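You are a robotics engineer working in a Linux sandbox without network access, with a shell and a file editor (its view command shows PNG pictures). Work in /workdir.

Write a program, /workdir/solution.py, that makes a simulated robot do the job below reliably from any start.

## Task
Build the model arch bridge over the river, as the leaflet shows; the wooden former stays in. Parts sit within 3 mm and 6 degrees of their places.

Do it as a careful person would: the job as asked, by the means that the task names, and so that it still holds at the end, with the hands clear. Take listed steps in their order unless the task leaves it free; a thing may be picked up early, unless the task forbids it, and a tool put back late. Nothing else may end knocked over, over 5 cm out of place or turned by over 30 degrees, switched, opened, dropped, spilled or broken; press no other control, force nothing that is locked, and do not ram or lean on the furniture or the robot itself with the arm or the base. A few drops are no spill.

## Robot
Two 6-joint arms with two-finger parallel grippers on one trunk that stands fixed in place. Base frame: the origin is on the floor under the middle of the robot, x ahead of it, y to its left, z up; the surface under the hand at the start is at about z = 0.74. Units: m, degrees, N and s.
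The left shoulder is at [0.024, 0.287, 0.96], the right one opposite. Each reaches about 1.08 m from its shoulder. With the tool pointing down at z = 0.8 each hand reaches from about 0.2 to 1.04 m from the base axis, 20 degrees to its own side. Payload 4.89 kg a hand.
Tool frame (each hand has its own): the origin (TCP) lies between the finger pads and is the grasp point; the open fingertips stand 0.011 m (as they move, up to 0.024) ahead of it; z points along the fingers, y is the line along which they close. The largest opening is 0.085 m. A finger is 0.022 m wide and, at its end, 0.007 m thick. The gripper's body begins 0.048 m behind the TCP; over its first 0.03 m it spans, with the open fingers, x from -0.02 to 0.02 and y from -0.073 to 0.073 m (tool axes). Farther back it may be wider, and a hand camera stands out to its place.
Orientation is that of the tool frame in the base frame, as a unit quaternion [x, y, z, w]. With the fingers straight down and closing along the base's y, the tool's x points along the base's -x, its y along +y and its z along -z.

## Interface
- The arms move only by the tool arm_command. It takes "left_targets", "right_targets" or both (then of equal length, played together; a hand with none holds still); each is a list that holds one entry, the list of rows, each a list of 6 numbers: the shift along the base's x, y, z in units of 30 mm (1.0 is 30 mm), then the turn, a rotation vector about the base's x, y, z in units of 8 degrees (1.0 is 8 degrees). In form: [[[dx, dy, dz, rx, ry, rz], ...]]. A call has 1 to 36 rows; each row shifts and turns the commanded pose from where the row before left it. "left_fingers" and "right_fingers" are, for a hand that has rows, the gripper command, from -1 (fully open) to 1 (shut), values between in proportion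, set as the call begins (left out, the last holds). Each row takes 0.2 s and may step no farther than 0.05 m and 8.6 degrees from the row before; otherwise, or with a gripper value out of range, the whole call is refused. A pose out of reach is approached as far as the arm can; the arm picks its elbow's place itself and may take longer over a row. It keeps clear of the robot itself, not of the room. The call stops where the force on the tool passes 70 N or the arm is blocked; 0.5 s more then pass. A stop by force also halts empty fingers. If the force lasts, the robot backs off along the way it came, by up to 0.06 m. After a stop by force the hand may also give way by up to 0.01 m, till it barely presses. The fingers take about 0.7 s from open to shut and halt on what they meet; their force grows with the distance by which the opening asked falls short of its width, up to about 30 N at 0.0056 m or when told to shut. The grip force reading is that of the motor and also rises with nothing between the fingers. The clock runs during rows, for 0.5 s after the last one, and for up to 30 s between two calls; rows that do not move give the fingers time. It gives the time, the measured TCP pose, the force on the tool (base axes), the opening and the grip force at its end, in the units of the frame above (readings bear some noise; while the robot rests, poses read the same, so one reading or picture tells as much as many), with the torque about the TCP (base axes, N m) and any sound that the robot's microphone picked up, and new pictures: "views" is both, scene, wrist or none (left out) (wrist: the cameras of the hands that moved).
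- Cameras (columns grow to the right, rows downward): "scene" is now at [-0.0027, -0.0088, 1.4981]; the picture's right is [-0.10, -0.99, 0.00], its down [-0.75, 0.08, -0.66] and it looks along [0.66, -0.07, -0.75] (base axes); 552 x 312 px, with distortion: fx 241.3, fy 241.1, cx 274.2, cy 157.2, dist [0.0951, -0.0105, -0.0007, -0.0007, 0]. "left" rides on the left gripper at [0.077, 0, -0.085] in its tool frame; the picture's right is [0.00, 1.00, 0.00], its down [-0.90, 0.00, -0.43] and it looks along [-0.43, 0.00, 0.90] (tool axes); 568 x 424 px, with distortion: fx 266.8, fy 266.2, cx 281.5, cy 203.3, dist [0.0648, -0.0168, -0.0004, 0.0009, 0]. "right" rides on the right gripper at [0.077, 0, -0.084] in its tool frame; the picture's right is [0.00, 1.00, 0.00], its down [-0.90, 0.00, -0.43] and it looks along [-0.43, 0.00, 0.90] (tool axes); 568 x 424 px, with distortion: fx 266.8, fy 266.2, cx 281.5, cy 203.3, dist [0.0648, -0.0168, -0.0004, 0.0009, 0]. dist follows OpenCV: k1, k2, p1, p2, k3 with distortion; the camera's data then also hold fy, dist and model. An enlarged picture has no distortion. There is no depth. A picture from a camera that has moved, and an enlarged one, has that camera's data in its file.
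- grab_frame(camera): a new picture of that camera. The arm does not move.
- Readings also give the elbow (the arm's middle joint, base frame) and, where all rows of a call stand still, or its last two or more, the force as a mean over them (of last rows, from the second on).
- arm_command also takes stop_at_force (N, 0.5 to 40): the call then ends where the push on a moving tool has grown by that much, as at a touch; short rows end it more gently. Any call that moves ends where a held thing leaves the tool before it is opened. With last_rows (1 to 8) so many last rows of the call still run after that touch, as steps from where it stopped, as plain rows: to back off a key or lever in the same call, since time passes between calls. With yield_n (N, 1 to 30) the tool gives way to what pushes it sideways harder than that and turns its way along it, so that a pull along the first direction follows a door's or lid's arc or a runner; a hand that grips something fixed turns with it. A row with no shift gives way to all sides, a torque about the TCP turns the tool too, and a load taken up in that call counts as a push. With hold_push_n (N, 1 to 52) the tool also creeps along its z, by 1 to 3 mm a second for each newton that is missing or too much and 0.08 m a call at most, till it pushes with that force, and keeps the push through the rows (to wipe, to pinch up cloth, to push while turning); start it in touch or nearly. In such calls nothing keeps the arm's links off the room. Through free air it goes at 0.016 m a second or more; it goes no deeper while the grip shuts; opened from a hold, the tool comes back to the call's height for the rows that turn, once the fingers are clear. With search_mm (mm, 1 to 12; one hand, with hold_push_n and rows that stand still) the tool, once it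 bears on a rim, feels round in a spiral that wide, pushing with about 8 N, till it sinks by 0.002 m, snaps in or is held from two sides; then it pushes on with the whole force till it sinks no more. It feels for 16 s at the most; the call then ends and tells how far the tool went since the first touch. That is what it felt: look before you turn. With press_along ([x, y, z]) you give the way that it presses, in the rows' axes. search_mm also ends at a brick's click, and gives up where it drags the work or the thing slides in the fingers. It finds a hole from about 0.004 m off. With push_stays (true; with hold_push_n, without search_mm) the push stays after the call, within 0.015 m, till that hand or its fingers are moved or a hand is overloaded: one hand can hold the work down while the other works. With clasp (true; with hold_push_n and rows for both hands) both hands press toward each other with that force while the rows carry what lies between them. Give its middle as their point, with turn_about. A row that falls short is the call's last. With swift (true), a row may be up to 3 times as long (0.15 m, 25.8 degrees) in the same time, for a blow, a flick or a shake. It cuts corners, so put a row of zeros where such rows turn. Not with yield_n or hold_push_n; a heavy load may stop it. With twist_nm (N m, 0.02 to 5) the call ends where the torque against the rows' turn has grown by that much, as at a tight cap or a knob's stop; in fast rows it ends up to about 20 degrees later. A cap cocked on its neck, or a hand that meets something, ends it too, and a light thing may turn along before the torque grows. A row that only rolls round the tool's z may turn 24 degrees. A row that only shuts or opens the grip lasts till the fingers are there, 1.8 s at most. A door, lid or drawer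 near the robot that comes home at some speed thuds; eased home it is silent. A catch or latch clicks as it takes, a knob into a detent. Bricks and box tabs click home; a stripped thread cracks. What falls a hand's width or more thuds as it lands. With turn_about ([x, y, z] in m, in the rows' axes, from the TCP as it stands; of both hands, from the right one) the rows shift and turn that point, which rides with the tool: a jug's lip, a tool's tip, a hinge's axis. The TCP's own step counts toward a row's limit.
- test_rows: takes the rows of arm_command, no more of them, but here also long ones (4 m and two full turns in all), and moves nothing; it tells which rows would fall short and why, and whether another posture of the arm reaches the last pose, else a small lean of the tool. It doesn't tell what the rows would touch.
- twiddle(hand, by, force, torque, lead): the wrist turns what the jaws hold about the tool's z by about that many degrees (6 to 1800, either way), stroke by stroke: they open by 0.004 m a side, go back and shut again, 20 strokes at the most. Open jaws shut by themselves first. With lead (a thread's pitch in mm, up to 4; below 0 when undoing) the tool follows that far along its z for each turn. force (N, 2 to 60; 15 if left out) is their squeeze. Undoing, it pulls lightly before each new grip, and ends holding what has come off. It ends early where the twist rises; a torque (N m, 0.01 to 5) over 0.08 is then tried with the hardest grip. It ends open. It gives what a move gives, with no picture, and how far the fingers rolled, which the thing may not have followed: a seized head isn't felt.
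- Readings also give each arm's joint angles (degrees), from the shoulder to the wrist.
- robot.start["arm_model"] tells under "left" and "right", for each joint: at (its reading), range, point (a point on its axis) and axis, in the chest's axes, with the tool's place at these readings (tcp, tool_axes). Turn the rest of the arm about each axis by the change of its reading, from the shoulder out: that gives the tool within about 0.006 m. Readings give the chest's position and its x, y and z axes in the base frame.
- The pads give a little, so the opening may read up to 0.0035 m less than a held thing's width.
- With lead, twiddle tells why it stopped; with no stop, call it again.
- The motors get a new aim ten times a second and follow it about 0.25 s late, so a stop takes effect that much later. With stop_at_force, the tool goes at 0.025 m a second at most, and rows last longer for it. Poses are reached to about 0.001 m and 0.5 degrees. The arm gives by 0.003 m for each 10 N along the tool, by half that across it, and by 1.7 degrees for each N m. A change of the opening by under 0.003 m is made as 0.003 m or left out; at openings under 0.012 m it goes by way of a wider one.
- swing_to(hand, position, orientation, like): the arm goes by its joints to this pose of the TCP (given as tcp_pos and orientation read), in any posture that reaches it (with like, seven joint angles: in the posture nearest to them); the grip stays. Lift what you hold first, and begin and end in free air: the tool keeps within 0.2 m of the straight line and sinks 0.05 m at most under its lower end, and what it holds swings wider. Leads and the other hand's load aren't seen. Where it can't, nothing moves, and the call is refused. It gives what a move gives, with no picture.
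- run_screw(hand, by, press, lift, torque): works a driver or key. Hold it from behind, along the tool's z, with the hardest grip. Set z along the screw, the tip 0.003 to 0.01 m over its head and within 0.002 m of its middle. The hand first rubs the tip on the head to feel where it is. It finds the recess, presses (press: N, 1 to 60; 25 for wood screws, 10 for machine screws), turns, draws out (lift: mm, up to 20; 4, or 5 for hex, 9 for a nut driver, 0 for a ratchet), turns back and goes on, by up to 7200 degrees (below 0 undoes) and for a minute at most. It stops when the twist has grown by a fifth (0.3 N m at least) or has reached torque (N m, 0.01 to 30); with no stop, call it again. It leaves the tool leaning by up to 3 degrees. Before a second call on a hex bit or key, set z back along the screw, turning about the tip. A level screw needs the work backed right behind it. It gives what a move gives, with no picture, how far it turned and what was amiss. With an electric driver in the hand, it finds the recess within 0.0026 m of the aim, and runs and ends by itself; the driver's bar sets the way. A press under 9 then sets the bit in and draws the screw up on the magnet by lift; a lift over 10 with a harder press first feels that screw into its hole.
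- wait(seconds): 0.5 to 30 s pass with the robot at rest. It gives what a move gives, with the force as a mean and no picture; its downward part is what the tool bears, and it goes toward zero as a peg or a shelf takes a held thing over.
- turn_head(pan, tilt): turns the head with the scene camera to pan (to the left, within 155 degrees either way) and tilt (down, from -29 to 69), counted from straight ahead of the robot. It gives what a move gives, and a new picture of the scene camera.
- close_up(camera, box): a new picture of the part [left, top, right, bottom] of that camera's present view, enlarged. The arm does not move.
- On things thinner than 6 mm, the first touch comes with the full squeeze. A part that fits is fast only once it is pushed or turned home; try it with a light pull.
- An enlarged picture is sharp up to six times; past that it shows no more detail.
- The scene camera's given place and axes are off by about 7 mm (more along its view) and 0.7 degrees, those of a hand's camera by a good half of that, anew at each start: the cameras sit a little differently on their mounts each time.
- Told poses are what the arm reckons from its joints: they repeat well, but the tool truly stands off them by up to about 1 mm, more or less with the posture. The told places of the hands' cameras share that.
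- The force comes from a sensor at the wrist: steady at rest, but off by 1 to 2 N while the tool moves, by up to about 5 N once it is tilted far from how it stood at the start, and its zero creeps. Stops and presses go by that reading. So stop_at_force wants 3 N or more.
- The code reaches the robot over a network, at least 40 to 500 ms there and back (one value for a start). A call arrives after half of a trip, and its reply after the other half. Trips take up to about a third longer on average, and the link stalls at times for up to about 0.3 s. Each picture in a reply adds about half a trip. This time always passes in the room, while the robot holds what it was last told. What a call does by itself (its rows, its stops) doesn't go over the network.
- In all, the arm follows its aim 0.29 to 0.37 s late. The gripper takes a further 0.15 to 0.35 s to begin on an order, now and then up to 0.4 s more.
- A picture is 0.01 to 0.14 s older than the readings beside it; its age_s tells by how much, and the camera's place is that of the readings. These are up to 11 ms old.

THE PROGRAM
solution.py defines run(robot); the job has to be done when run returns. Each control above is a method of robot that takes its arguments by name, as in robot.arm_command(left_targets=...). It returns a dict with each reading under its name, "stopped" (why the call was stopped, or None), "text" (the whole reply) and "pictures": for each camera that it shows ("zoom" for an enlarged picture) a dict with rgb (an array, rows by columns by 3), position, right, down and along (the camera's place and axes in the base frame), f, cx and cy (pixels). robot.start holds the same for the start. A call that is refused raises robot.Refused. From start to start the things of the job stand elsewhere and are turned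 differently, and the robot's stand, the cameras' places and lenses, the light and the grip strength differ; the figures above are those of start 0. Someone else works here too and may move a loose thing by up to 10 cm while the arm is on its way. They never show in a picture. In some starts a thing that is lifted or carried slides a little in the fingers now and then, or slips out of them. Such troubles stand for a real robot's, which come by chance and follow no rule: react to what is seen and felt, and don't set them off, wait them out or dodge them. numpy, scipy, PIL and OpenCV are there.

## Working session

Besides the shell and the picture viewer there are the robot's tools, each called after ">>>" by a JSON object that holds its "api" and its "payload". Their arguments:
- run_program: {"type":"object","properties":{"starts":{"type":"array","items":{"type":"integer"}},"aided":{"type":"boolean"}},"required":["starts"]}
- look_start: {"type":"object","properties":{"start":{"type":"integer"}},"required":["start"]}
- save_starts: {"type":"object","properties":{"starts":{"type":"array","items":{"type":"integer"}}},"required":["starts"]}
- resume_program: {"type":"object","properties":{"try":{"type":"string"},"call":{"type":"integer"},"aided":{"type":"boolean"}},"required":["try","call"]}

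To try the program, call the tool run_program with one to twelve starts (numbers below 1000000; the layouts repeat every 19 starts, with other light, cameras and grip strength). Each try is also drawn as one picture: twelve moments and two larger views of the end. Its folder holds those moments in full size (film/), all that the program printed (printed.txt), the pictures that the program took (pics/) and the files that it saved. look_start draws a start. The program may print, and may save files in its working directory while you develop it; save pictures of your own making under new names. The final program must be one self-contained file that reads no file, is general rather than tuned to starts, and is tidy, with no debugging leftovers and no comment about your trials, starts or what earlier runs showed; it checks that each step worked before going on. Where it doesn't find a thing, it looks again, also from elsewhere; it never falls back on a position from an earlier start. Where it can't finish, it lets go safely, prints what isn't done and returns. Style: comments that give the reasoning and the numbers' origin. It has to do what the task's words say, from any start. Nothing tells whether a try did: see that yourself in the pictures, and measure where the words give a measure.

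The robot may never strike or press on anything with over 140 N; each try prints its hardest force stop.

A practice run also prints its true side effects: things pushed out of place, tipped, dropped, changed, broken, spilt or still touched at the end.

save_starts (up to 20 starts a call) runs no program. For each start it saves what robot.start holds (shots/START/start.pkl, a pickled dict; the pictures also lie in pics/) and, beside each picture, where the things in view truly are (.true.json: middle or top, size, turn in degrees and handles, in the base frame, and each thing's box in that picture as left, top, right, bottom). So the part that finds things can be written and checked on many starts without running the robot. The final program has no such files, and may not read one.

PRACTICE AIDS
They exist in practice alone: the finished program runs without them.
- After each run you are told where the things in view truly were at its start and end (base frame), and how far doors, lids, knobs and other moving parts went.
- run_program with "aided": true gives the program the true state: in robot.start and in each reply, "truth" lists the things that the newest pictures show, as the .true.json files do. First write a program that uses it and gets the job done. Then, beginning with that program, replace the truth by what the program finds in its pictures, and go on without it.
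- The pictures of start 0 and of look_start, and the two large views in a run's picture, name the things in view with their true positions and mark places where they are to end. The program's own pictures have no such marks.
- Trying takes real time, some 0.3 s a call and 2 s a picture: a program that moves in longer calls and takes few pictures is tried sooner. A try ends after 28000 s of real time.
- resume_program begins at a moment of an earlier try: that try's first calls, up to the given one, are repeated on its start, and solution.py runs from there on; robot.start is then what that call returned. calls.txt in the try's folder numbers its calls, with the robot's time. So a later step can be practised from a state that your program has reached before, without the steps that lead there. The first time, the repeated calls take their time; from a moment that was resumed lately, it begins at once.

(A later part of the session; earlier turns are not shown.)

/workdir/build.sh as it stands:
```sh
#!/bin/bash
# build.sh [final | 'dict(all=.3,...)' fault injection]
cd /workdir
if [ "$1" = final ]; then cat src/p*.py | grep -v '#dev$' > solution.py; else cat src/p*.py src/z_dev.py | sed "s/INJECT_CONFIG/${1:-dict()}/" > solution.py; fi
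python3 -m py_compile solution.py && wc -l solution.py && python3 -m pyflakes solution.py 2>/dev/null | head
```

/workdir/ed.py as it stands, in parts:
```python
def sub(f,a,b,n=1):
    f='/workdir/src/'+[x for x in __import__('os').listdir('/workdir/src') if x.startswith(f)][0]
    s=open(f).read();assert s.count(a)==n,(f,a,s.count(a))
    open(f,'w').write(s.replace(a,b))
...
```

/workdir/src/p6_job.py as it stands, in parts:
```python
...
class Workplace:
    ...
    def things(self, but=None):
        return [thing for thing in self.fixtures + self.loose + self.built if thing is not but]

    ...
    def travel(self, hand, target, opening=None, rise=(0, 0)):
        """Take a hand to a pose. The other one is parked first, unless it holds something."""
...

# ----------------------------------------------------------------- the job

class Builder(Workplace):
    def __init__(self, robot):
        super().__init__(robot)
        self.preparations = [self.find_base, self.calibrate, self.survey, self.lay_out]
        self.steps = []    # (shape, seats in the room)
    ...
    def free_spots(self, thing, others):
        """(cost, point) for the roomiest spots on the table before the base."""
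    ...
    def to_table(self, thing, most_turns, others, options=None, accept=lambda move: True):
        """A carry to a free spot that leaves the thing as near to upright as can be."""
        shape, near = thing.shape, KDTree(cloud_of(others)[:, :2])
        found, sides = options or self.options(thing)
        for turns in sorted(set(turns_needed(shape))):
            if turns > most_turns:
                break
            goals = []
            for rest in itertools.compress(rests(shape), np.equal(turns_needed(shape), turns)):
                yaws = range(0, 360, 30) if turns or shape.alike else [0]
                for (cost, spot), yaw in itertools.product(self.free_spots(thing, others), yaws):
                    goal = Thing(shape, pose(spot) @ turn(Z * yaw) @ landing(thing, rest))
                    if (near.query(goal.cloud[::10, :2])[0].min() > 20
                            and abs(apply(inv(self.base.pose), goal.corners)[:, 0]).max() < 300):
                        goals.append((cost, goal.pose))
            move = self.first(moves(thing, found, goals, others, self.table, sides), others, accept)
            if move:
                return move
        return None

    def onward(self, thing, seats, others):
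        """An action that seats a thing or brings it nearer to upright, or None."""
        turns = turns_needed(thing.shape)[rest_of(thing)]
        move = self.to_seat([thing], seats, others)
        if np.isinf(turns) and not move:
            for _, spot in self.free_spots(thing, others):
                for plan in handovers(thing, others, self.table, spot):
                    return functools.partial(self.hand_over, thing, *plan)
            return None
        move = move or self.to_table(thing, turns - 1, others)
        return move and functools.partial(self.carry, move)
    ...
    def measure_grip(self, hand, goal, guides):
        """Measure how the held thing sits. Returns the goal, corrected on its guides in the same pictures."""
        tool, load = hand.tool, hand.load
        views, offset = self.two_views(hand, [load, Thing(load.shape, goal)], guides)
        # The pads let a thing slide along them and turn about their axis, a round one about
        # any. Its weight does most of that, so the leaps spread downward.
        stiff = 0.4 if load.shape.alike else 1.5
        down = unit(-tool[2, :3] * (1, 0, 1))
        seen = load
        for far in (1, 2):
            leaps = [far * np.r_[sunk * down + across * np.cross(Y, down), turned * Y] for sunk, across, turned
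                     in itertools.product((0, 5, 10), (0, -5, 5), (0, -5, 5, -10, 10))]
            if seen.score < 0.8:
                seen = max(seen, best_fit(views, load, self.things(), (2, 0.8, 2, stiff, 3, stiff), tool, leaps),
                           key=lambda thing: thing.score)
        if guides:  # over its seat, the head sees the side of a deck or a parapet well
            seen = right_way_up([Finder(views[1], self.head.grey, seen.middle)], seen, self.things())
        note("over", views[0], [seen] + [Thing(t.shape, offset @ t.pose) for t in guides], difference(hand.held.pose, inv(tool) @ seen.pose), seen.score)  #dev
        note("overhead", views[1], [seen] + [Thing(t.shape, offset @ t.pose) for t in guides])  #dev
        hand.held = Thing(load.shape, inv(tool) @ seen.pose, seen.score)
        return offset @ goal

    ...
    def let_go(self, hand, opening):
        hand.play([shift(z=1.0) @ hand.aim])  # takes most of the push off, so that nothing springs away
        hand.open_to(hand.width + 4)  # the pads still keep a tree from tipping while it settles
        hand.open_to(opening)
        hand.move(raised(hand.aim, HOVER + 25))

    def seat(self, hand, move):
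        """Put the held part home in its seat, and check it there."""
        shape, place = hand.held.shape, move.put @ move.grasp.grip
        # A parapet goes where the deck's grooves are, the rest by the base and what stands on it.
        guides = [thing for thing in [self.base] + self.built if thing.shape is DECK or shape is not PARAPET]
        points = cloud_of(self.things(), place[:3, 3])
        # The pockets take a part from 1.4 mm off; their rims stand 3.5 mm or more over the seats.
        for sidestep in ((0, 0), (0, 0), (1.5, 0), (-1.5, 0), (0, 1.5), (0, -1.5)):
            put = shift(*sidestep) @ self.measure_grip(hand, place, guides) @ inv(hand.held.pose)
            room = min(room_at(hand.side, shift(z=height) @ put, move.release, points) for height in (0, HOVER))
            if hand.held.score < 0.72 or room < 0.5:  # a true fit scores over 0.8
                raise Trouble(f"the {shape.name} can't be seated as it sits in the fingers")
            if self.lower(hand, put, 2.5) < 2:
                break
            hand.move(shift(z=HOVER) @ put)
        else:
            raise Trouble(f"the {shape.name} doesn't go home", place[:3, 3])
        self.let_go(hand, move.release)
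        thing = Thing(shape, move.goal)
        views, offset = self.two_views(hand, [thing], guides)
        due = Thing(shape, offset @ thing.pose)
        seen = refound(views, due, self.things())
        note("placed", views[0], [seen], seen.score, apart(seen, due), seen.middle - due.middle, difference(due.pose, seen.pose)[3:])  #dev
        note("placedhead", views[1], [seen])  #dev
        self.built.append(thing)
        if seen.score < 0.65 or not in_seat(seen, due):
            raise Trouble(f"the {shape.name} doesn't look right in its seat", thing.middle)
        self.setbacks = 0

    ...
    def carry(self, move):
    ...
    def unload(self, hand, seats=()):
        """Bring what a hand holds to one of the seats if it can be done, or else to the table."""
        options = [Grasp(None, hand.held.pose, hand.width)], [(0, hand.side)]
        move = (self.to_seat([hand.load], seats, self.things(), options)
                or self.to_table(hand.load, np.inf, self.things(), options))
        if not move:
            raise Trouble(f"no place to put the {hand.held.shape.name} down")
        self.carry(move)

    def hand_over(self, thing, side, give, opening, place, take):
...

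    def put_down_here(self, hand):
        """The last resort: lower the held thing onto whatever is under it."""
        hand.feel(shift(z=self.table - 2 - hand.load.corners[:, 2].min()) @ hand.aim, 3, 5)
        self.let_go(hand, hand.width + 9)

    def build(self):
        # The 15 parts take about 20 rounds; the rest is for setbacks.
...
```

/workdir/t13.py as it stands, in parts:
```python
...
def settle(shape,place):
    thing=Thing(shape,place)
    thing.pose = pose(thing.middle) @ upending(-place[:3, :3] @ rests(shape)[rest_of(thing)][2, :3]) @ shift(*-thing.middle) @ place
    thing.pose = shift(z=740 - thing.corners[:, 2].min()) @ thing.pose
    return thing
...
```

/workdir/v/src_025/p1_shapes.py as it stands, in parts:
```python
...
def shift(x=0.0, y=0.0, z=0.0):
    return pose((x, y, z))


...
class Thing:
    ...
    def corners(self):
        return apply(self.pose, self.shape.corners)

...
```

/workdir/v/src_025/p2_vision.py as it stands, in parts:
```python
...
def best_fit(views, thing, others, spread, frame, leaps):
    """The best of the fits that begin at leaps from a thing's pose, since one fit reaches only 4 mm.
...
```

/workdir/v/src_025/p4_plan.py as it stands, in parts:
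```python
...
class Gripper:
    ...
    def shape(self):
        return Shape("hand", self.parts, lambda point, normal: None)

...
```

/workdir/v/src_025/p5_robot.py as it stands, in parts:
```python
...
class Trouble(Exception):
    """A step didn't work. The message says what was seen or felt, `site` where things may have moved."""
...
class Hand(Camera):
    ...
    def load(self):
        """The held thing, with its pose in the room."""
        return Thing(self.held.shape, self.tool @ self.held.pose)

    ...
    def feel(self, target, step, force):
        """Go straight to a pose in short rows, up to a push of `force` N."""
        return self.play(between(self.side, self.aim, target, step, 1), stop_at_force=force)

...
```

View /workdir/v/o.png

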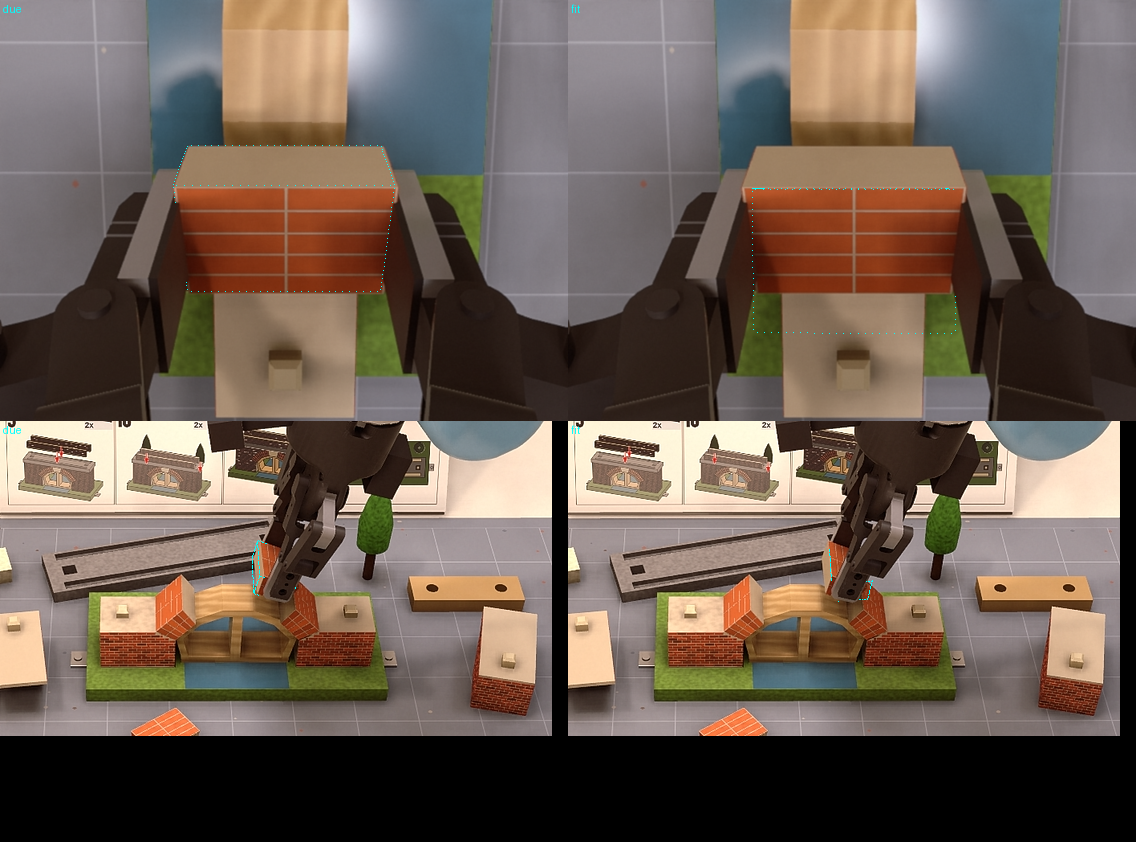

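```bash
cd /workdir && python3 - <<'E'
from ed import *
sub('p6','''        seen = load
        for far in (1, 2):
            leaps = [far * np.r_[sunk * down + across * np.cross(Y, down), turned * Y] for sunk, across, turned
                     in itertools.product((0, 5, 10), (0, -5, 5), (0, -5, 5, -10, 10))]
            if seen.score < 0.8:
                seen = max(seen, best_fit(views, load, self.things(), (2, 0.8, 2, stiff, 3, stiff), tool, leaps),
                           key=lambda thing: thing.score)
''','''        leaps = np.array([np.r_[sunk * down + across * np.cross(Y, down), turned * Y] for sunk, across, turned
                          in itertools.product((0, 5, 10), (0, -5, 5), (0, -5, 5, -10, 10))])
        seen = load
        # Where the two cameras disagree, the hand's counts alone, though it is less sure of the distance.
        for used, far, doubt in ((views, 1, 0), (views, 2, 0), (views[:1], 1, 0.12)):
            if seen.score < 0.8:
                other = best_fit(used, load, self.things(), (2, 0.8, 2, stiff, 3, stiff), tool, far * leaps)
                other.score -= doubt
                seen = max(seen, other, key=lambda thing: thing.score)
''')
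sub('p6','''        hand.held = Thing(load.shape, inv(tool) @ seen.pose, seen.score)
''','''        hand.held = Thing(load.shape, inv(tool) @ (seen if seen.score > GOOD_FIT else load).pose, seen.score)
''')
sub('p6','''            if hand.held.score < 0.72 or room < 0.5:  # a true fit scores over 0.8
''','''            if hand.held.score < GOOD_FIT or room < 0.5:
''')
sub('p6','''# ----------------------------------------------------------------- the job

''','''# ----------------------------------------------------------------- the job

GOOD_FIT = 0.72  # a true fit of a held part has over 0.8 of its edges confirmed


''')
sub('p6','''        if not move:
            raise Trouble(f"no place to put the {hand.held.shape.name} down")
        self.carry(move)
''','''        if move:
            return self.carry(move)
        # It sits too oddly in the fingers for any of its rests, so it is lowered as it is and left to settle.
        spots = self.free_spots(hand.load, self.things())
        _, spot = spots[self.setbacks % len(spots)]
        self.travel(hand, shift(*(spot - hand.load.middle) * (1, 1, 0)) @ hand.aim)
        self.sites.append(spot)
        self.put_down_here(hand)

    def put_down_here(self, hand):
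        """Lower the held thing onto whatever is under it."""
        hand.feel(shift(z=self.table - 2 - hand.load.corners[:, 2].min()) @ hand.aim, 3, 5)
        self.let_go(hand, hand.width + 9)
''')
sub('p6','''    def put_down_here(self, hand):
        """The last resort: lower the held thing onto whatever is under it."""
        hand.feel(shift(z=self.table - 2 - hand.load.corners[:, 2].min()) @ hand.aim, 3, 5)
        self.let_go(hand, hand.width + 9)

''','')
E
grep -n "class Thing" -A28 src/p1_shapes.py; grep -n "def flat_offers" -A40 src/p3_search.py; grep -n "HOVER =" src/*.py; grep -h " over #" runs/02[0235]*/log.txt | awk '{print $NF}' | sort -n | head -30 | tr '\n' ' '; grep -h " placed #" runs/02[0235]*/log.txt | awk '{print $6}' | sort -n | head -30 | tr '\n' ' '
```

```text
212:class Thing:
213-    shape: Shape
214-    pose: np.ndarray
215-    score: float = 0.0
216-
217-    @property
218-    def middle(self):
219-        return apply(self.pose, self.shape.middle)
220-
221-    @property
222-    def corners(self):
223-        return apply(self.pose, self.shape.corners)
224-
225-    @property
226-    def cloud(self):
227-        return apply(self.pose, self.shape.cloud)
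228-
229-
230-def apart(one, other):
231-    """How far the worst corner of a thing lies from any corner of another of its shape."""
232-    if one.shape.alike == 0:
233-        ends = one.shape.middle * [[0], [2]]
234-        return norm(apply(one.pose, ends) - apply(other.pose, ends), axis=1).max()
235-    return norm(one.corners[:, None] - other.corners, axis=2).min(1).max()
236-
237-
238-def overlap(one, other, depth=3):
239-    """Whether two things would reach deeper into each other than the errors of seeing explain."""
240-    if norm(one.middle - other.middle) > one.shape.radius + other.shape.radius:
241:def flat_offers(finders, shape, number, places, known, fallen):
242-    """What each picture takes for things of a shape that lie flat on the table or the base."""
243-    offers = []
244-    for base in (thing for thing in known if fallen and thing.shape is BASE):
245-        places = places + 13.5 * Z * over_base(apply(inv(base.pose), places), 0)[:, None]
246-    for finder in finders:
247-        shown = places[finder.view.contains(finder.view.project(places))]
248-        for rest in (rests(shape) if fallen else [np.eye(4)]) if len(shown) else ():
249-            for thing in finder.candidates(shape, rest, shown, 2 * number + 3):
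250-                if not any(overlap(thing, other) for other in known):
251-                    thing = fitted([finder.view], thing, known, ON_TABLE, reaches=(5, 3, 2, 1))
252-                    if finder.judged(thing, known)[0] > 0.3 and all(apart(thing, other) > 4 for other in offers):
253-                        offers.append(thing)
254-    return offers
255-
256-
257-def drops(shape, places, known, count, random):
258-    """Random poses in which a shape, let down over the places, first touches one of the known things."""
259-    corner, cloud = places.min(0)[:2] - 250, np.vstack([thing.cloud for thing in known])
260-    heights = np.full((500, 500), places[0, 2], np.float32)
261-
262-    def cells(points):
263-        return tuple(np.moveaxis(((points[..., :2] - corner) / 4).astype(np.int32).clip(0, 499), -1, 0))
264-
265-    np.maximum.at(heights, cells(cloud), cloud[:, 2])
266-    heights = cv2.morphologyEx(heights, cv2.MORPH_CLOSE, np.ones((3, 3)))
267-    places = places[KDTree(cloud[:, :2]).query(places[:, :2])[0] < shape.radius]
268-    if not len(places):
269-        return np.empty((0, 4, 4))
270-    # Most lie nearly as they would on a level top.
271-    leans = unit(random.normal(size=(count, 3)) * (1, 1, 0)) * random.uniform(size=(count, 1)) ** 2
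272-    turns = (Rotation.from_rotvec(leans) * Rotation.from_rotvec(random.uniform(0, 2 * np.pi, (count, 1)) * Z)
273-             * Rotation.from_matrix(np.array(rests(shape))[:, :3, :3])[random.integers(len(rests(shape)), size=count)])
274-    poses = np.tile(np.eye(4, dtype=np.float32), (count, 1, 1))
275-    poses[:, :3, :3] = turns.as_matrix()
276-    poses[:, :3, 3] = random.choice(places, count) + random.uniform(-4, 4, (count, 3)) - turns.apply(shape.middle)
277-    hull = random.permutation(shape.cloud)[:50].astype(np.float32)
278-    for batch in np.array_split(poses, 15):
279-        points = hull @ batch[:, :3, :3].transpose(0, 2, 1) + batch[:, None, :3, 3]
280-        batch[:, 2, 3] += (heights[cells(points)] - points[..., 2]).max(1)
281-    return poses
src/p4_plan.py:141:HOVER = 22  # over its seat a part is then 12 mm clear of the longest peg and the deepest hole
0.62 0.69 0.69 0.73 0.75 0.78 0.78 0.79 0.80 0.81 0.81 0.81 0.82 0.82 0.82 0.82 0.83 0.83 0.83 0.83 0.83 0.83 0.83 0.84 0.84 0.84 0.84 0.84 0.84 0.84 0.73 0.80 0.80 0.80 0.80 0.81 0.82 0.82 0.82 0.82 0.82 0.83 0.83 0.83 0.83 0.83 0.84 0.84 0.84 0.84 0.84 0.84 0.84 0.84 0.84 0.85 0.85 0.85 0.85 0.85 
```

```bash
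cd /workdir && ./build.sh && awk 'length>120' src/p*.py | grep -v '#dev$'
```

```text
2325 solution.py
```

>>> {"api": "run_program", "payload": {"starts": [51,52,62,63,64,65,66,67], "aided": true}}

```text
start 51: the program ran to its end; ended at 1256 s after 443 calls; force stops 0; side effects: none; picture: runs/026_start51/film.png
truly, at the start (base frame, m): brick abutment middle [0.628, 0.183, 0.765], turned -2.0 degrees; curved brick spandrel middle [0.783, 0.098, 0.763], turned 7.0 degrees; brick abutment middle [0.604, -0.248, 0.765], turned -152.0 degrees; curved brick spandrel middle [0.786, -0.3, 0.763], turned 167.0 degrees; wooden arch former middle [0.575, 0.046, 0.77], turned 82.0 degrees; brick arch segment middle [0.685, 0.053, 0.749], turned -64.0 degrees; brick arch segment middle [0.558, -0.118, 0.749], turned -80.0 degrees; brick arch segment middle [0.629, -0.17, 0.749], turned -69.0 degrees; brick arch segment middle [0.663, -0.085, 0.749], turned -40.0 degrees; keystone middle [0.913, 0.137, 0.749], turned -166.0 degrees; road deck middle [0.933, -0.029, 0.746], turned 104.0 degrees; parapet wall middle [0.892, 0.205, 0.751], turned 12.0 degrees; parapet wall middle [0.791, -0.387, 0.751], turned 175.0 degrees; model poplar tree middle [0.687, -0.335, 0.791], turned -42.0 degrees; model poplar tree middle [0.913, -0.206, 0.791], turned -123.0 degrees; plastered partition middle [0.711, -0.483, 0.79], turned -90.0 degrees
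truly, at the end (base frame, m): brick abutment middle [0.806, -0.16, 0.773], turned -90.0 degrees; curved brick spandrel middle [0.806, -0.012, 0.815], turned 90.0 degrees; brick abutment middle [0.806, 0.0, 0.773], turned 90.0 degrees; curved brick spandrel middle [0.806, -0.149, 0.815], turned -90.0 degrees; wooden arch former middle [0.806, -0.08, 0.78], turned -90.0 degrees; brick arch segment middle [0.805, -0.107, 0.813], turned 90.0 degrees; brick arch segment middle [0.807, -0.129, 0.797], turned 90.0 degrees; brick arch segment middle [0.805, -0.053, 0.813], turned -90.0 degrees; brick arch segment middle [0.806, -0.032, 0.797], turned 90.0 degrees; keystone middle [0.806, -0.08, 0.819], turned 90.0 degrees; road deck middle [0.806, -0.08, 0.834], turned 90.0 degrees; parapet wall middle [0.786, -0.08, 0.846], turned -90.0 degrees; parapet wall middle [0.826, -0.08, 0.846], turned -90.0 degrees; door panel middle [0.711, -0.573, 0.775], turned -90.0 degrees; plastered partition middle [0.711, -0.483, 0.79], turned -90.0 degrees

start 52: the program ran to its end; ended at 1187 s after 382 calls; force stops 0; side effects: none; picture: runs/026_start52/film.png
truly, at the start (base frame, m): brick abutment middle [0.853, 0.138, 0.765], turned 15.0 degrees; curved brick spandrel middle [0.601, 0.089, 0.763], turned 1.0 degrees; brick abutment middle [0.576, -0.257, 0.765], turned 162.0 degrees; curved brick spandrel middle [0.876, -0.306, 0.763], turned -92.0 degrees; wooden arch former middle [0.968, 0.116, 0.77], turned -127.0 degrees; brick arch segment middle [0.748, 0.046, 0.749], turned -111.0 degrees; brick arch segment middle [0.75, -0.042, 0.749], turned 22.0 degrees; brick arch segment middle [0.674, -0.044, 0.749], turned 24.0 degrees; brick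 arch segment middle [0.57, -0.163, 0.749], turned -8.0 degrees; keystone middle [1.0, -0.318, 0.749], turned 120.0 degrees; road deck middle [1.0, -0.11, 0.746], turned -91.0 degrees; parapet wall middle [0.863, 0.219, 0.751], turned -8.0 degrees; parapet wall middle [0.862, -0.384, 0.751], turned -7.0 degrees; model poplar tree middle [0.746, -0.146, 0.791], turned 136.0 degrees; model poplar tree middle [0.678, -0.124, 0.791], turned -91.0 degrees; plastered partition middle [0.761, -0.483, 0.79], turned -90.0 degrees
truly, at the end (base frame, m): brick abutment middle [0.856, 0.0, 0.773], turned 90.0 degrees; curved brick spandrel middle [0.856, -0.148, 0.815], turned -90.0 degrees; brick abutment middle [0.856, -0.16, 0.773], turned -90.0 degrees; curved brick spandrel middle [0.857, -0.011, 0.815], turned 91.0 degrees; wooden arch former middle [0.856, -0.08, 0.78], turned -90.0 degrees; brick arch segment middle [0.856, -0.032, 0.797], turned 90.0 degrees; brick arch segment middle [0.856, -0.053, 0.813], turned -90.0 degrees; brick arch segment middle [0.855, -0.128, 0.797], turned 90.0 degrees; brick arch segment middle [0.856, -0.107, 0.813], turned 90.0 degrees; keystone middle [0.857, -0.081, 0.819], turned -90.0 degrees; road deck middle [0.856, -0.08, 0.834], turned -90.0 degrees; parapet wall middle [0.875, -0.08, 0.846], turned -90.0 degrees; parapet wall middle [0.835, -0.08, 0.846], turned 90.0 degrees; model poplar tree middle [0.909, 0.012, 0.795], turned 133.0 degrees; model poplar tree middle [0.91, -0.172, 0.795], turned 126.0 degrees

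start 62: the program ran to its end; ended at 880 s after 325 calls; force stops 0; side effects: none; picture: runs/026_start62/film.png
truly, at the start (base frame, m): brick abutment middle [0.719, 0.262, 0.765], turned 16.0 degrees; curved brick spandrel middle [0.819, 0.219, 0.763], turned 87.0 degrees; brick abutment middle [0.616, -0.204, 0.765], turned -155.0 degrees; curved brick spandrel middle [0.806, -0.203, 0.763], turned 70.0 degrees; wooden arch former middle [0.889, 0.212, 0.77], turned -86.0 degrees; brick arch segment middle [0.958, 0.235, 0.749], turned -26.0 degrees; brick arch segment middle [0.689, -0.113, 0.749], turned 152.0 degrees; brick arch segment middle [0.575, 0.203, 0.749], turned 87.0 degrees; brick arch segment middle [0.734, -0.032, 0.749], turned -10.0 degrees; keystone middle [0.663, 0.097, 0.749], turned 93.0 degrees; road deck middle [0.937, 0.026, 0.746], turned -94.0 degrees; parapet wall middle [0.904, 0.307, 0.751], turned 6.0 degrees; parapet wall middle [0.98, -0.252, 0.751], turned 17.0 degrees; model poplar tree middle [0.735, 0.094, 0.791], turned 157.0 degrees; model poplar tree middle [0.615, 0.038, 0.791], turned 67.0 degrees; plastered partition middle [0.711, -0.383, 0.79], turned -90.0 degrees
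truly, at the end (base frame, m): brick abutment middle [0.806, 0.1, 0.773], turned 90.0 degrees; curved brick spandrel middle [0.805, 0.088, 0.815], turned 90.0 degrees; brick abutment middle [0.805, -0.06, 0.773], turned -90.0 degrees; curved brick spandrel middle [0.805, -0.048, 0.815], turned -90.0 degrees; wooden arch former middle [0.806, 0.02, 0.78], turned 90.0 degrees; brick arch segment middle [0.805, 0.047, 0.813], turned 90.0 degrees; brick arch segment middle [0.806, -0.028, 0.797], turned 90.0 degrees; brick arch segment middle [0.806, 0.068, 0.797], turned -90.0 degrees; brick arch segment middle [0.806, -0.007, 0.813], turned -90.0 degrees; keystone middle [0.805, 0.02, 0.819], turned 90.0 degrees; road deck middle [0.805, 0.02, 0.834], turned -90.0 degrees; parapet wall middle [0.825, 0.02, 0.846], turned 90.0 degrees; parapet wall middle [0.785, 0.02, 0.846], turned 90.0 degrees; model poplar tree middle [0.859, 0.111, 0.795], turned -5.0 degrees; model poplar tree middle [0.859, -0.072, 0.795], turned -158.0 degrees; door panel middle [0.711, -0.473, 0.775], turned -90.0 degrees

start 63: the program ran to its end; ended at 932 s after 325 calls; force stops 0; side effects: none; picture: runs/026_start63/film.png
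truly, at the start (base frame, m): brick abutment middle [0.668, 0.263, 0.765], turned -73.0 degrees; curved brick spandrel middle [0.758, 0.288, 0.763], turned 116.0 degrees; brick abutment middle [0.504, -0.107, 0.765], turned 95.0 degrees; curved brick spandrel middle [0.679, -0.15, 0.763], turned 121.0 degrees; wooden arch former middle [0.855, 0.276, 0.77], turned -127.0 degrees; brick arch segment middle [0.847, 0.039, 0.749], turned -176.0 degrees; brick arch segment middle [0.601, -0.139, 0.749], turned 157.0 degrees; brick arch segment middle [0.663, 0.185, 0.749], turned 131.0 degrees; brick arch segment middle [0.639, 0.027, 0.749], turned 34.0 degrees; keystone middle [0.661, 0.119, 0.749], turned 85.0 degrees; road deck middle [0.545, 0.09, 0.746], turned 78.0 degrees; parapet wall middle [0.741, 0.372, 0.751], turned -8.0 degrees; parapet wall middle [0.773, -0.243, 0.751], turned 168.0 degrees; model poplar tree middle [0.874, 0.165, 0.791], turned -96.0 degrees; model poplar tree middle [0.823, -0.072, 0.791], turned -2.0 degrees; plastered partition middle [0.661, -0.333, 0.79], turned -90.0 degrees
truly, at the end (base frame, m): brick abutment middle [0.756, 0.15, 0.773], turned 90.0 degrees; curved brick spandrel middle [0.756, 0.138, 0.815], turned 90.0 degrees; brick abutment middle [0.755, -0.01, 0.773], turned -90.0 degrees; curved brick spandrel middle [0.755, 0.001, 0.815], turned -90.0 degrees; wooden arch former middle [0.756, 0.07, 0.78], turned -90.0 degrees; brick arch segment middle [0.756, 0.096, 0.813], turned -90.0 degrees; brick arch segment middle [0.757, 0.118, 0.797], turned -90.0 degrees; brick arch segment middle [0.755, 0.043, 0.813], turned 90.0 degrees; brick arch segment middle [0.756, 0.021, 0.797], turned -90.0 degrees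; keystone middle [0.756, 0.069, 0.819], turned -90.0 degrees; road deck middle [0.756, 0.07, 0.834], turned -90.0 degrees; parapet wall middle [0.776, 0.069, 0.846], turned 90.0 degrees; parapet wall middle [0.736, 0.069, 0.846], turned 90.0 degrees; model poplar tree middle [0.809, 0.162, 0.795], turned 47.0 degrees; model poplar tree middle [0.81, -0.022, 0.795], turned 15.0 degrees; door panel middle [0.661, -0.423, 0.775], turned -90.0 degrees

start 64: the program ran to its end; ended at 1195 s after 445 calls; force stops 0; side effects: none; picture: runs/026_start64/film.png
truly, at the start (base frame, m): brick abutment middle [0.72, 0.207, 0.765], turned 175.0 degrees; curved brick spandrel middle [0.798, 0.182, 0.763], turned 102.0 degrees; brick abutment middle [0.621, -0.129, 0.765], turned 165.0 degrees; curved brick spandrel middle [0.721, -0.121, 0.763], turned 141.0 degrees; wooden arch former middle [0.883, 0.171, 0.77], turned -86.0 degrees; brick arch segment middle [0.693, 0.009, 0.749], turned 17.0 degrees; brick arch segment middle [0.609, 0.019, 0.749], turned -49.0 degrees; brick arch segment middle [0.944, 0.143, 0.749], turned -155.0 degrees; brick arch segment middle [0.602, 0.147, 0.749], turned 57.0 degrees; keystone middle [0.761, -0.274, 0.749], turned -37.0 degrees; road deck middle [0.938, -0.109, 0.746], turned -85.0 degrees; parapet wall middle [0.845, 0.272, 0.751], turned 5.0 degrees; parapet wall middle [0.733, -0.343, 0.751], turned -7.0 degrees; model poplar tree middle [0.962, -0.28, 0.791], turned 89.0 degrees; model poplar tree middle [0.514, -0.103, 0.791], turned 137.0 degrees; plastered partition middle [0.711, -0.433, 0.79], turned -90.0 degrees
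truly, at the end (base frame, m): brick abutment middle [0.805, 0.05, 0.773], turned 90.0 degrees; curved brick spandrel middle [0.806, 0.038, 0.815], turned 90.0 degrees; brick abutment middle [0.806, -0.11, 0.773], turned -90.0 degrees; curved brick spandrel middle [0.806, -0.098, 0.815], turned -90.0 degrees; wooden arch former middle [0.806, -0.03, 0.78], turned 90.0 degrees; brick arch segment middle [0.807, -0.057, 0.813], turned -90.0 degrees; brick arch segment middle [0.806, 0.018, 0.797], turned -90.0 degrees; brick arch segment middle [0.807, -0.079, 0.797], turned 90.0 degrees; brick arch segment middle [0.806, -0.003, 0.813], turned 90.0 degrees; keystone middle [0.806, -0.03, 0.819], turned -90.0 degrees; road deck middle [0.806, -0.03, 0.834], turned -90.0 degrees; parapet wall middle [0.786, -0.031, 0.846], turned 90.0 degrees; parapet wall middle [0.826, -0.03, 0.846], turned 90.0 degrees; model poplar tree middle [0.86, -0.122, 0.795], turned -118.0 degrees; model poplar tree middle [0.86, 0.061, 0.795], turned -11.0 degrees; door panel middle [0.711, -0.523, 0.775], turned -90.0 degrees

start 65: the program ran to its end; ended at 1535 s after 534 calls; force stops 0; side effects: none; picture: runs/026_start65/film.png
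truly, at the start (base frame, m): brick abutment middle [0.548, 0.2, 0.765], turned -100.0 degrees; curved brick spandrel middle [0.7, 0.337, 0.763], turned 8.0 degrees; brick abutment middle [0.604, 0.039, 0.765], turned 115.0 degrees; curved brick spandrel middle [0.762, -0.101, 0.763], turned -93.0 degrees; wooden arch former middle [0.869, 0.275, 0.77], turned 94.0 degrees; brick arch segment middle [0.651, 0.253, 0.749], turned -94.0 degrees; brick arch segment middle [0.667, -0.038, 0.749], turned -169.0 degrees; brick arch segment middle [0.571, 0.345, 0.749], turned 74.0 degrees; brick arch segment middle [0.611, 0.165, 0.749], turned -166.0 degrees; keystone middle [0.676, 0.187, 0.749], turned 46.0 degrees; road deck middle [0.882, 0.089, 0.746], turned -94.0 degrees; parapet wall middle [0.754, 0.415, 0.751], turned -168.0 degrees; parapet wall middle [0.626, -0.149, 0.751], turned 42.0 degrees; model poplar tree middle [0.815, -0.012, 0.791], turned -79.0 degrees; model poplar tree middle [0.523, 0.041, 0.791], turned 40.0 degrees; plastered partition middle [0.661, -0.283, 0.79], turned -90.0 degrees
truly, at the end (base frame, m): brick abutment middle [0.756, 0.04, 0.773], turned -90.0 degrees; curved brick spandrel middle [0.755, 0.188, 0.815], turned 90.0 degrees; brick abutment middle [0.756, 0.2, 0.773], turned 90.0 degrees; curved brick spandrel middle [0.756, 0.052, 0.815], turned -90.0 degrees; wooden arch former middle [0.756, 0.12, 0.78], turned 90.0 degrees; brick arch segment middle [0.756, 0.146, 0.813], turned -90.0 degrees; brick arch segment middle [0.757, 0.071, 0.797], turned 90.0 degrees; brick arch segment middle [0.756, 0.168, 0.797], turned -90.0 degrees; brick arch segment middle [0.756, 0.093, 0.813], turned -90.0 degrees; keystone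 middle [0.756, 0.12, 0.819], turned -90.0 degrees; road deck middle [0.755, 0.119, 0.834], turned 90.0 degrees; parapet wall middle [0.775, 0.119, 0.846], turned 90.0 degrees; parapet wall middle [0.735, 0.119, 0.846], turned -90.0 degrees; model poplar tree middle [0.81, 0.028, 0.795], turned 178.0 degrees; model poplar tree middle [0.81, 0.211, 0.795], turned 34.0 degrees

start 66: the program ran to its end; ended at 1202 s after 445 calls; force stops 0; side effects: none; picture: runs/026_start66/film.png
truly, at the start (base frame, m): brick abutment middle [0.662, 0.186, 0.765], turned 14.0 degrees; curved brick spandrel middle [0.577, 0.093, 0.763], turned -71.0 degrees; brick abutment middle [0.552, -0.194, 0.765], turned -164.0 degrees; curved brick spandrel middle [0.717, -0.195, 0.763], turned -74.0 degrees; wooden arch former middle [0.877, 0.213, 0.77], turned -35.0 degrees; brick arch segment middle [0.589, -0.057, 0.749], turned -117.0 degrees; brick arch segment middle [0.962, -0.176, 0.749], turned 161.0 degrees; brick arch segment middle [0.555, 0.212, 0.749], turned -44.0 degrees; brick arch segment middle [0.659, 0.059, 0.749], turned -84.0 degrees; keystone middle [0.639, -0.256, 0.749], turned 86.0 degrees; road deck middle [0.89, 0.022, 0.746], turned -88.0 degrees; parapet wall middle [0.797, 0.303, 0.751], turned 170.0 degrees; parapet wall middle [0.798, -0.3, 0.751], turned 10.0 degrees; model poplar tree middle [0.703, -0.113, 0.791], turned 15.0 degrees; model poplar tree middle [0.818, -0.111, 0.791], turned 131.0 degrees; plastered partition middle [0.661, -0.383, 0.79], turned -90.0 degrees
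truly, at the end (base frame, m): brick abutment middle [0.756, -0.06, 0.773], turned -90.0 degrees; curved brick spandrel middle [0.756, -0.048, 0.815], turned -90.0 degrees; brick abutment middle [0.756, 0.1, 0.773], turned 90.0 degrees; curved brick spandrel middle [0.756, 0.088, 0.815], turned 90.0 degrees; wooden arch former middle [0.756, 0.02, 0.78], turned -90.0 degrees; brick arch segment middle [0.757, 0.068, 0.797], turned 90.0 degrees; brick arch segment middle [0.756, 0.047, 0.813], turned -90.0 degrees; brick arch segment middle [0.756, -0.028, 0.797], turned 90.0 degrees; brick arch segment middle [0.756, -0.007, 0.813], turned 90.0 degrees; keystone middle [0.756, 0.02, 0.819], turned -90.0 degrees; road deck middle [0.757, 0.019, 0.834], turned -90.0 degrees; parapet wall middle [0.777, 0.019, 0.846], turned 90.0 degrees; parapet wall middle [0.737, 0.02, 0.846], turned 90.0 degrees; model poplar tree middle [0.809, -0.072, 0.795], turned 135.0 degrees; door panel middle [0.661, -0.473, 0.775], turned -90.0 degrees; plastered partition middle [0.661, -0.383, 0.79], turned -90.0 degrees

start 67: the program ran to its end; ended at 836 s after 324 calls; force stops 0; side effects: none; picture: runs/026_start67/film.png
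truly, at the start (base frame, m): brick abutment middle [0.593, 0.12, 0.765], turned 118.0 degrees; curved brick spandrel middle [0.673, 0.239, 0.763], turned -99.0 degrees; brick abutment middle [0.594, -0.054, 0.765], turned 111.0 degrees; curved brick spandrel middle [0.651, -0.195, 0.763], turned 87.0 degrees; wooden arch former middle [0.794, 0.222, 0.77], turned -78.0 degrees; brick arch segment middle [0.908, 0.251, 0.749], turned 101.0 degrees; brick arch segment middle [0.513, 0.081, 0.749], turned 28.0 degrees; brick arch segment middle [0.474, 0.17, 0.749], turned 66.0 degrees; brick arch segment middle [0.475, -0.061, 0.749], turned -5.0 degrees; keystone middle [0.516, -0.189, 0.749], turned 68.0 degrees; road deck middle [0.858, -0.003, 0.746], turned -89.0 degrees; parapet wall middle [0.731, 0.32, 0.751], turned 2.0 degrees; parapet wall middle [0.593, -0.266, 0.751], turned 175.0 degrees; model poplar tree middle [0.866, -0.258, 0.791], turned 9.0 degrees; model poplar tree middle [0.864, -0.182, 0.791], turned 70.0 degrees; plastered partition middle [0.611, -0.383, 0.79], turned -90.0 degrees
truly, at the end (base frame, m): brick abutment middle [0.706, -0.06, 0.773], turned -90.0 degrees; curved brick spandrel middle [0.706, -0.048, 0.815], turned -90.0 degrees; brick abutment middle [0.706, 0.1, 0.773], turned 90.0 degrees; curved brick spandrel middle [0.706, 0.088, 0.815], turned 90.0 degrees; wooden arch former middle [0.706, 0.019, 0.78], turned 90.0 degrees; brick arch segment middle [0.707, -0.029, 0.797], turned 90.0 degrees; brick arch segment middle [0.706, -0.007, 0.813], turned 90.0 degrees; brick arch segment middle [0.706, 0.068, 0.797], turned 90.0 degrees; brick arch segment middle [0.706, 0.046, 0.813], turned -90.0 degrees; keystone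 middle [0.706, 0.02, 0.819], turned -90.0 degrees; road deck middle [0.706, 0.02, 0.834], turned -90.0 degrees; parapet wall middle [0.726, 0.02, 0.846], turned 90.0 degrees; parapet wall middle [0.686, 0.02, 0.846], turned -90.0 degrees; model poplar tree middle [0.759, 0.112, 0.795], turned -172.0 degrees; model poplar tree middle [0.759, -0.072, 0.795], turned -35.0 degrees; door panel middle [0.611, -0.473, 0.775], turned -90.0 degrees
```

```bash
cd /workdir; python3 tr.py 026; for s in 51 52 62 63 64 65 66 67; do W=170 ./lg.sh 026_start$s; done; cat lg.sh
```

```text
026_start51 ab0.5 ab0.5 sp0.5 sp0.8 fo0.5 se0.5 se1.4 se0.9 se0.6 ke0.5 de0.5 wa0.5 wa0.5 tr0.5 tr0.5/1
026_start52 ab0.5 ab0.5 sp1.9 sp0.5 fo0.5 se0.5 se1.0 se0.8 se0.4 ke1.6 de0.5 wa0.7 wa0.7 tr0.7 tr0.5
026_start62 ab0.5 ab0.7 sp0.7 sp0.7 fo0.5 se0.5 se0.9 se0.9 se0.4 ke0.7 de0.7 wa0.7 wa0.7 tr1.0 tr0.7/1
026_start63 ab0.5 ab0.7 sp0.5 sp1.0 fo0.5 se1.4 se0.4 se0.5 se0.6 ke0.8 de0.5 wa0.8 wa0.8 tr0.7/1 tr0.5/1
026_start64 ab0.7 ab0.5 sp0.5 sp0.5 fo0.5 se0.5 se1.4 se0.8 se1.4 ke0.5 de0.5 wa0.5 wa0.8 tr0.8/1 tr0.5/1
026_start65 ab0.5 ab0.5 sp0.7 sp0.5 fo0.5 se0.5 se1.4 se0.5 se0.4 ke0.5 de1.0 wa1.0 wa1.0 tr0.8 tr0.5
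026_start66 ab0.5 ab0.5 sp0.5 sp0.5 fo0.5 se1.4 se0.9 se0.8 se0.4 ke0.5 de1.6 wa1.6 wa1.4 tr0.7 tr0.7
026_start67 ab0.5 ab0.5 sp0.5 sp0.5 fo0.8 se0.5 se1.4 se0.5 se0.4 ke0.5 de0.5 wa0.5 wa0.5 tr0.7/1 tr0.7
== 026_start51
73/287 stopped right stopped in row 24 (right hand): the held thing left the tool; the comm [0. 1.2 -0.2] [797 -161 825] 13
73/287 TROUBLE the abutment is no longer in the fingers
89/334 missing #24 abutment 0.84 [738 -165 774]; [0]
89/334 move abutment left [737 -165 774 ] 0 5.00 to [525 -300 740] [0.33 0.05 -0.94] [0.03 0.05 -1. ] 57 57
234/661 stopped left stopped in row 20 (left hand): the held thing left the tool; the comma [0. 0.2 -0.3] [877 67 871] 15
234/661 TROUBLE the keystone is no longer in the fingers
250/702 missing #66 keystone 0.87 [907 178 749]; [3]
250/707 move keystone left [907 177 749] 3 25 to [625 179 758] [0.01 0. -1. ] [0.01 0. -1. ] 45 45
265/743 move keystone left [625 180 749] 3 17 to [585 170 756] [-0.41 0.7 -0.59] [-0. 0.59 -0.81] 60 60
281/775 move keystone left [584 176 753] 1 9.62 to [805 -80 810] [0. -0.81 -0.59] [0. -0.41 -0.91] 60 60
397/1112 seat [-1.07 0.06 8.89 -0.19 0.27 0.05] [1.6 0.6 0.3]
443/1220 end 15 280
== 026_start52
49/227 confirm #15 0.03 0.01 [-0.72 -2.5 0.78]
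49/227 TROUBLE the abutment isn't where it was thought to be
65/273 missing #19 abutment 0.86 [572 -328 766]; [0]
67/291 TROUBLE the abutment lies a little elsewhere
243/725 drag deck right [995 -109 778] [0.43 0.25 -0.87] [-17 -9.62 0. ]
248/740 press [-0.8 -0.3 3.7] [-0.62 -0.42 -0.38 -0.08 0.09 0.22]
249/743 dragged [1.4 1.1 3.5] [-17 -9.22 -0.38 0.06 -0.02 0.27]
251/752 move deck right [983 -119 746] 0 26 to [596 100 740] [0.03 0.56 -0.83] [0. 0.56 -0.83] 64 69
299/899 move parapet left [863 219 751] 0 3.42 to [676 180 740] [0. 0. -1.] [0. -0. -1.] 22 22
310/931 seat [0.14 -0.06 0.82 0.22 -0.14 -0.01] [-0.5 -0.2 0.5]
349/1313 move tree left [746 -145 791] 0 28 to [909 11 744] [0.14 0.01 -0.99] [0.14 -0. -0.99] 43 43
382/1426 end 15 335
== 026_start62
325/928 end 15 263
== 026_start63
209/609 stopped left stopped in row 30 (left hand): the held thing left the tool; the comma [-0.1 0. 0.1] [755 -7.73 851] 32
209/609 TROUBLE the spandrel is no longer in the fingers
223/652 missing #64 spandrel 0.82 [755 1. 815]; [0]
325/963 end 15 273
== 026_start64
49/202 move spandrel right [720 -120 763] 0 7.01 to [525 -249 740] [0. 0. -1.] [0. 0. -1.] 57 57
59/250 seat [0.15 -0.5 0.77 0.18 0.03 -0.15] [0. 0.3 0.9]
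91/319 seat [0.47 -0.17 -0.02 -0.1 0.11 0.11] [-0.5 -0.3 1.4]
142/424 stopped left stopped in row 18 (left hand): the held thing left the tool; the comma [-0.8 -0.9 -0.7] [701 95 855] 20
142/424 TROUBLE the arch segment is no longer in the fingers
158/449 recheck arch segment False 0.78 3.00 0.92 3.92 3.58 False
158/464 missing #41 arch segm 0.81 [684 63 749]; [3]
160/481 confirm #42 0.41 0.99 [0.97 -0.8 -0.14]
174/511 move arch segment left [943 143 749] 0 3.97 to [625 210 740] [0.19 0.09 -0.98] [0.18 0.1 -0.98] 57 57
184/534 seat [0.11 -0.77 1.19 0.04 0.14 0.2 ] [0.3 -0.1 1.4]
199/566 over #52 [-3.67 0.37 3.33 -0.12 -1.72 -0.28] 0.94
207/588 move arch segment right [684 62 749] 3 26 to [641 158 756] [0.74 -0.32 -0.59] [0.3 -0.51 -0.81] 52 57
215/611 stopped right stopped in row 1 (right hand): the held thing left the tool; the comma [-0.5 1.8 -0.3] [646 140 812] 16
215/611 TROUBLE the arch segment is no longer in the fingers
235/654 missing #60 arch segm 0.77 [581 52 754]; [1]
251/692 move arch segment right [581 51 753] 1 4.44 to [805 -7.24 805] [-0.27 0.49 -0.83] [0. 0.34 -0.94] 57 57
326/842 stopped right stopped in row 5 (right hand): the held thing left the tool; the comma [2.2 -0.3 1.8] [941 -143 886] 0.00
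326/842 TROUBLE the deck is no longer in the fingers
340/907 missing #90 deck 0.84 [935 -111 746]; [0]
445/1201 end 15 280
== 026_start65
51/203 move tree right [814 -12 790] 0 6.41 to [474 -99 739] [0. -0. -1.] [-0. -0. -1.] 43 43
157/467 stopped left stopped in row 11 (left hand): the held thing left the tool; the comma [-0.7 1. 1.4] [668 248 853] 22
157/467 TROUBLE the arch segment is no longer in the fingers
177/508 missing #46 arch segm 0.77 [675 244 749]; [0]
266/740 stopped left stopped in row 7 (left hand): the held thing left the tool; the comman [-0.1 0.8 0.7] [705 316 879] 32
266/740 TROUBLE the spandrel is no longer in the fingers
282/786 missing #76 spandrel 0.80 [768 362 781]; [7]
282/797 move spandrel left [767 362 780] 7 21 to [554 280 739] [-0.21 0.52 -0.83] [-0.72 0.41 -0.56] 57 57
289/826 stopped left stopped in row 5 (left hand): the held thing left the tool; the comman [0.4 0.3 0.4] [769 349 858] 28
289/826 TROUBLE the spandrel is no longer in the fingers
310/892 missing #81 spandrel 0.79 [768 362 781]; [7]
310/899 move spandrel left [754 188 814 ] 0 6.91 to [554 200 739] [-0. -0.14 -0.99] [-0.12 -0.07 -0.99] 57 57
341/974 recheck arch segment False 0.81 2.67 0.70 3.50 3.38 False
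357/1026 move spandrel left [767 362 780] 7 18 to [554 280 739] [-0.24 0.77 -0.59] [0. -0.59 -0.81] 57 57
369/1058 over #95 [0.44 -0.29 -0.77 0.5 0.21 1.06] 0.75
371/1069 seat [1.04 -0.19 0.41 -0.3 -0.12 -0.08] [0.5 0.1 1.1]
383/1090 stopped left stopped in row 15 (left hand): the held thing left the tool; the comma [-1.1 0. 1. ] [634 241 843] 8.00
383/1090 TROUBLE the spandrel is no longer in the fingers
399/1137 missing #102 spandrel 0.79 [643 248 761]; [3]
399/1142 move spandrel left [643 247 761] 3 29 to [564 258 781] [-0.48 -0.29 -0.83] [-0.72 0.41 -0.56] 50 50
418/1196 move spandrel left [554 237 781] 7 19 to [754 188 791] [0.35 0.61 -0.71] [0. 0.71 -0.71] 57 57
534/1501 end 15 274
== 026_start66
49/202 move tree right [818 -110 791] 0 11 to [475 0.02 740] [-0. 0. -1.] [0. -0. -1.] 43 43
91/314 seat [0.05 0.12 4.59 -0.04 -0.19 0.05] [-0.4 -0.3 1.3]
140/417 confirm #39 0.00 0.14 [-0.92 8.95 0.57]
140/417 TROUBLE the arch segment isn't where it was thought to be
157/457 missing #43 arch segm 0.89 [541 -1. 749]; [0]
358/963 stopped left stopped in row 9 (left hand): the held thing left the tool; the comman [0.5 0.6 0.1] [514 24 896] 28
358/963 TROUBLE the tree is no longer in the fingers
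374/993 missing #103 tree 0.72 [487 -50 755]; [1]
378/1002 missing #104 tree 0.76 [487 -49 755]; [1]
378/1004 recheck parapet True 0.75 0.95 0.77 14 4.64 False
381/1045 confirm #105 0.48 0.59 [2.01 1.74 1.93]
381/1045 TROUBLE the parapet isn't where it was thought to be
395/1086 missing #109 parapet 0.87 [737 21 847]; [0]
395/1108 move tree left [486 -49 754] 1 20 to [515 -19 740] [0.26 0.77 -0.58] [-0.14 0.54 -0.83] 43 43
397/1127 confirm #110 0.47 0.95 [-0.14 -0.24 -0.06]
445/1211 end 15 289
== 026_start67
324/846 end 15 271
#!/bin/bash
# lg.sh run : the noteworthy lines of each start's log
for d in /workdir/runs/$1*; do echo "== $(basename $d)"; python3 - $d <<'Q'
import sys,re
L=open(sys.argv[1]+'/log.txt').read().split('\n')
num=lambda s:[float(x) for x in re.findall(r'-?\d+\.?\d*',s)]
crash=False
for i,l in enumerate(L):
    w=l.split('] ',1)[-1];t=w.split(' ')[0];show=t in('TROUBLE','CRASH','missing','handover','drag','press','dragged','taking','end','INJECT','askew','doubtful','stopped') or (l and not l.startswith('[') and i>len(L)-9)
    if t=='stopped': show='force on' not in w
    if t=='mounts': show=num(w)[19]<.9
    if t=='over':
        n=num(w);show=max(abs(n[1]),abs(n[2]))>2.5 or abs(n[3])>8 or max(map(abs,n[4:7]))>3 or n[7]<.78
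    if t=='confirm': n=num(w);show=n[1]<.5 or n[2]<.65
    if t=='placed': n=num(w);show=n[1]<.75 or n[2]>2.4
    if t=='seat': n=num(w);show=abs(n[2])>1.6 or n[8]<1.5
    if t=='recheck': n=num(w);show=(n[0]<.5 or n[3]>3.4) and n[1]>.5
    if t=='move':
        n=num(w);show=n[3]>0 or n[4]>16 or n[7]<742
    if show:
        l=re.sub(r'^\[(\d+) \d+s (\d+)r\]',r'\1/\2',l);l=re.sub(r'(\d{2,})\.\d*',r'\1',l)
        print(re.sub(r' +',' ',l).replace('[ ','[')[:int(__import__('os').environ.get('W',130))])
Q
done
```

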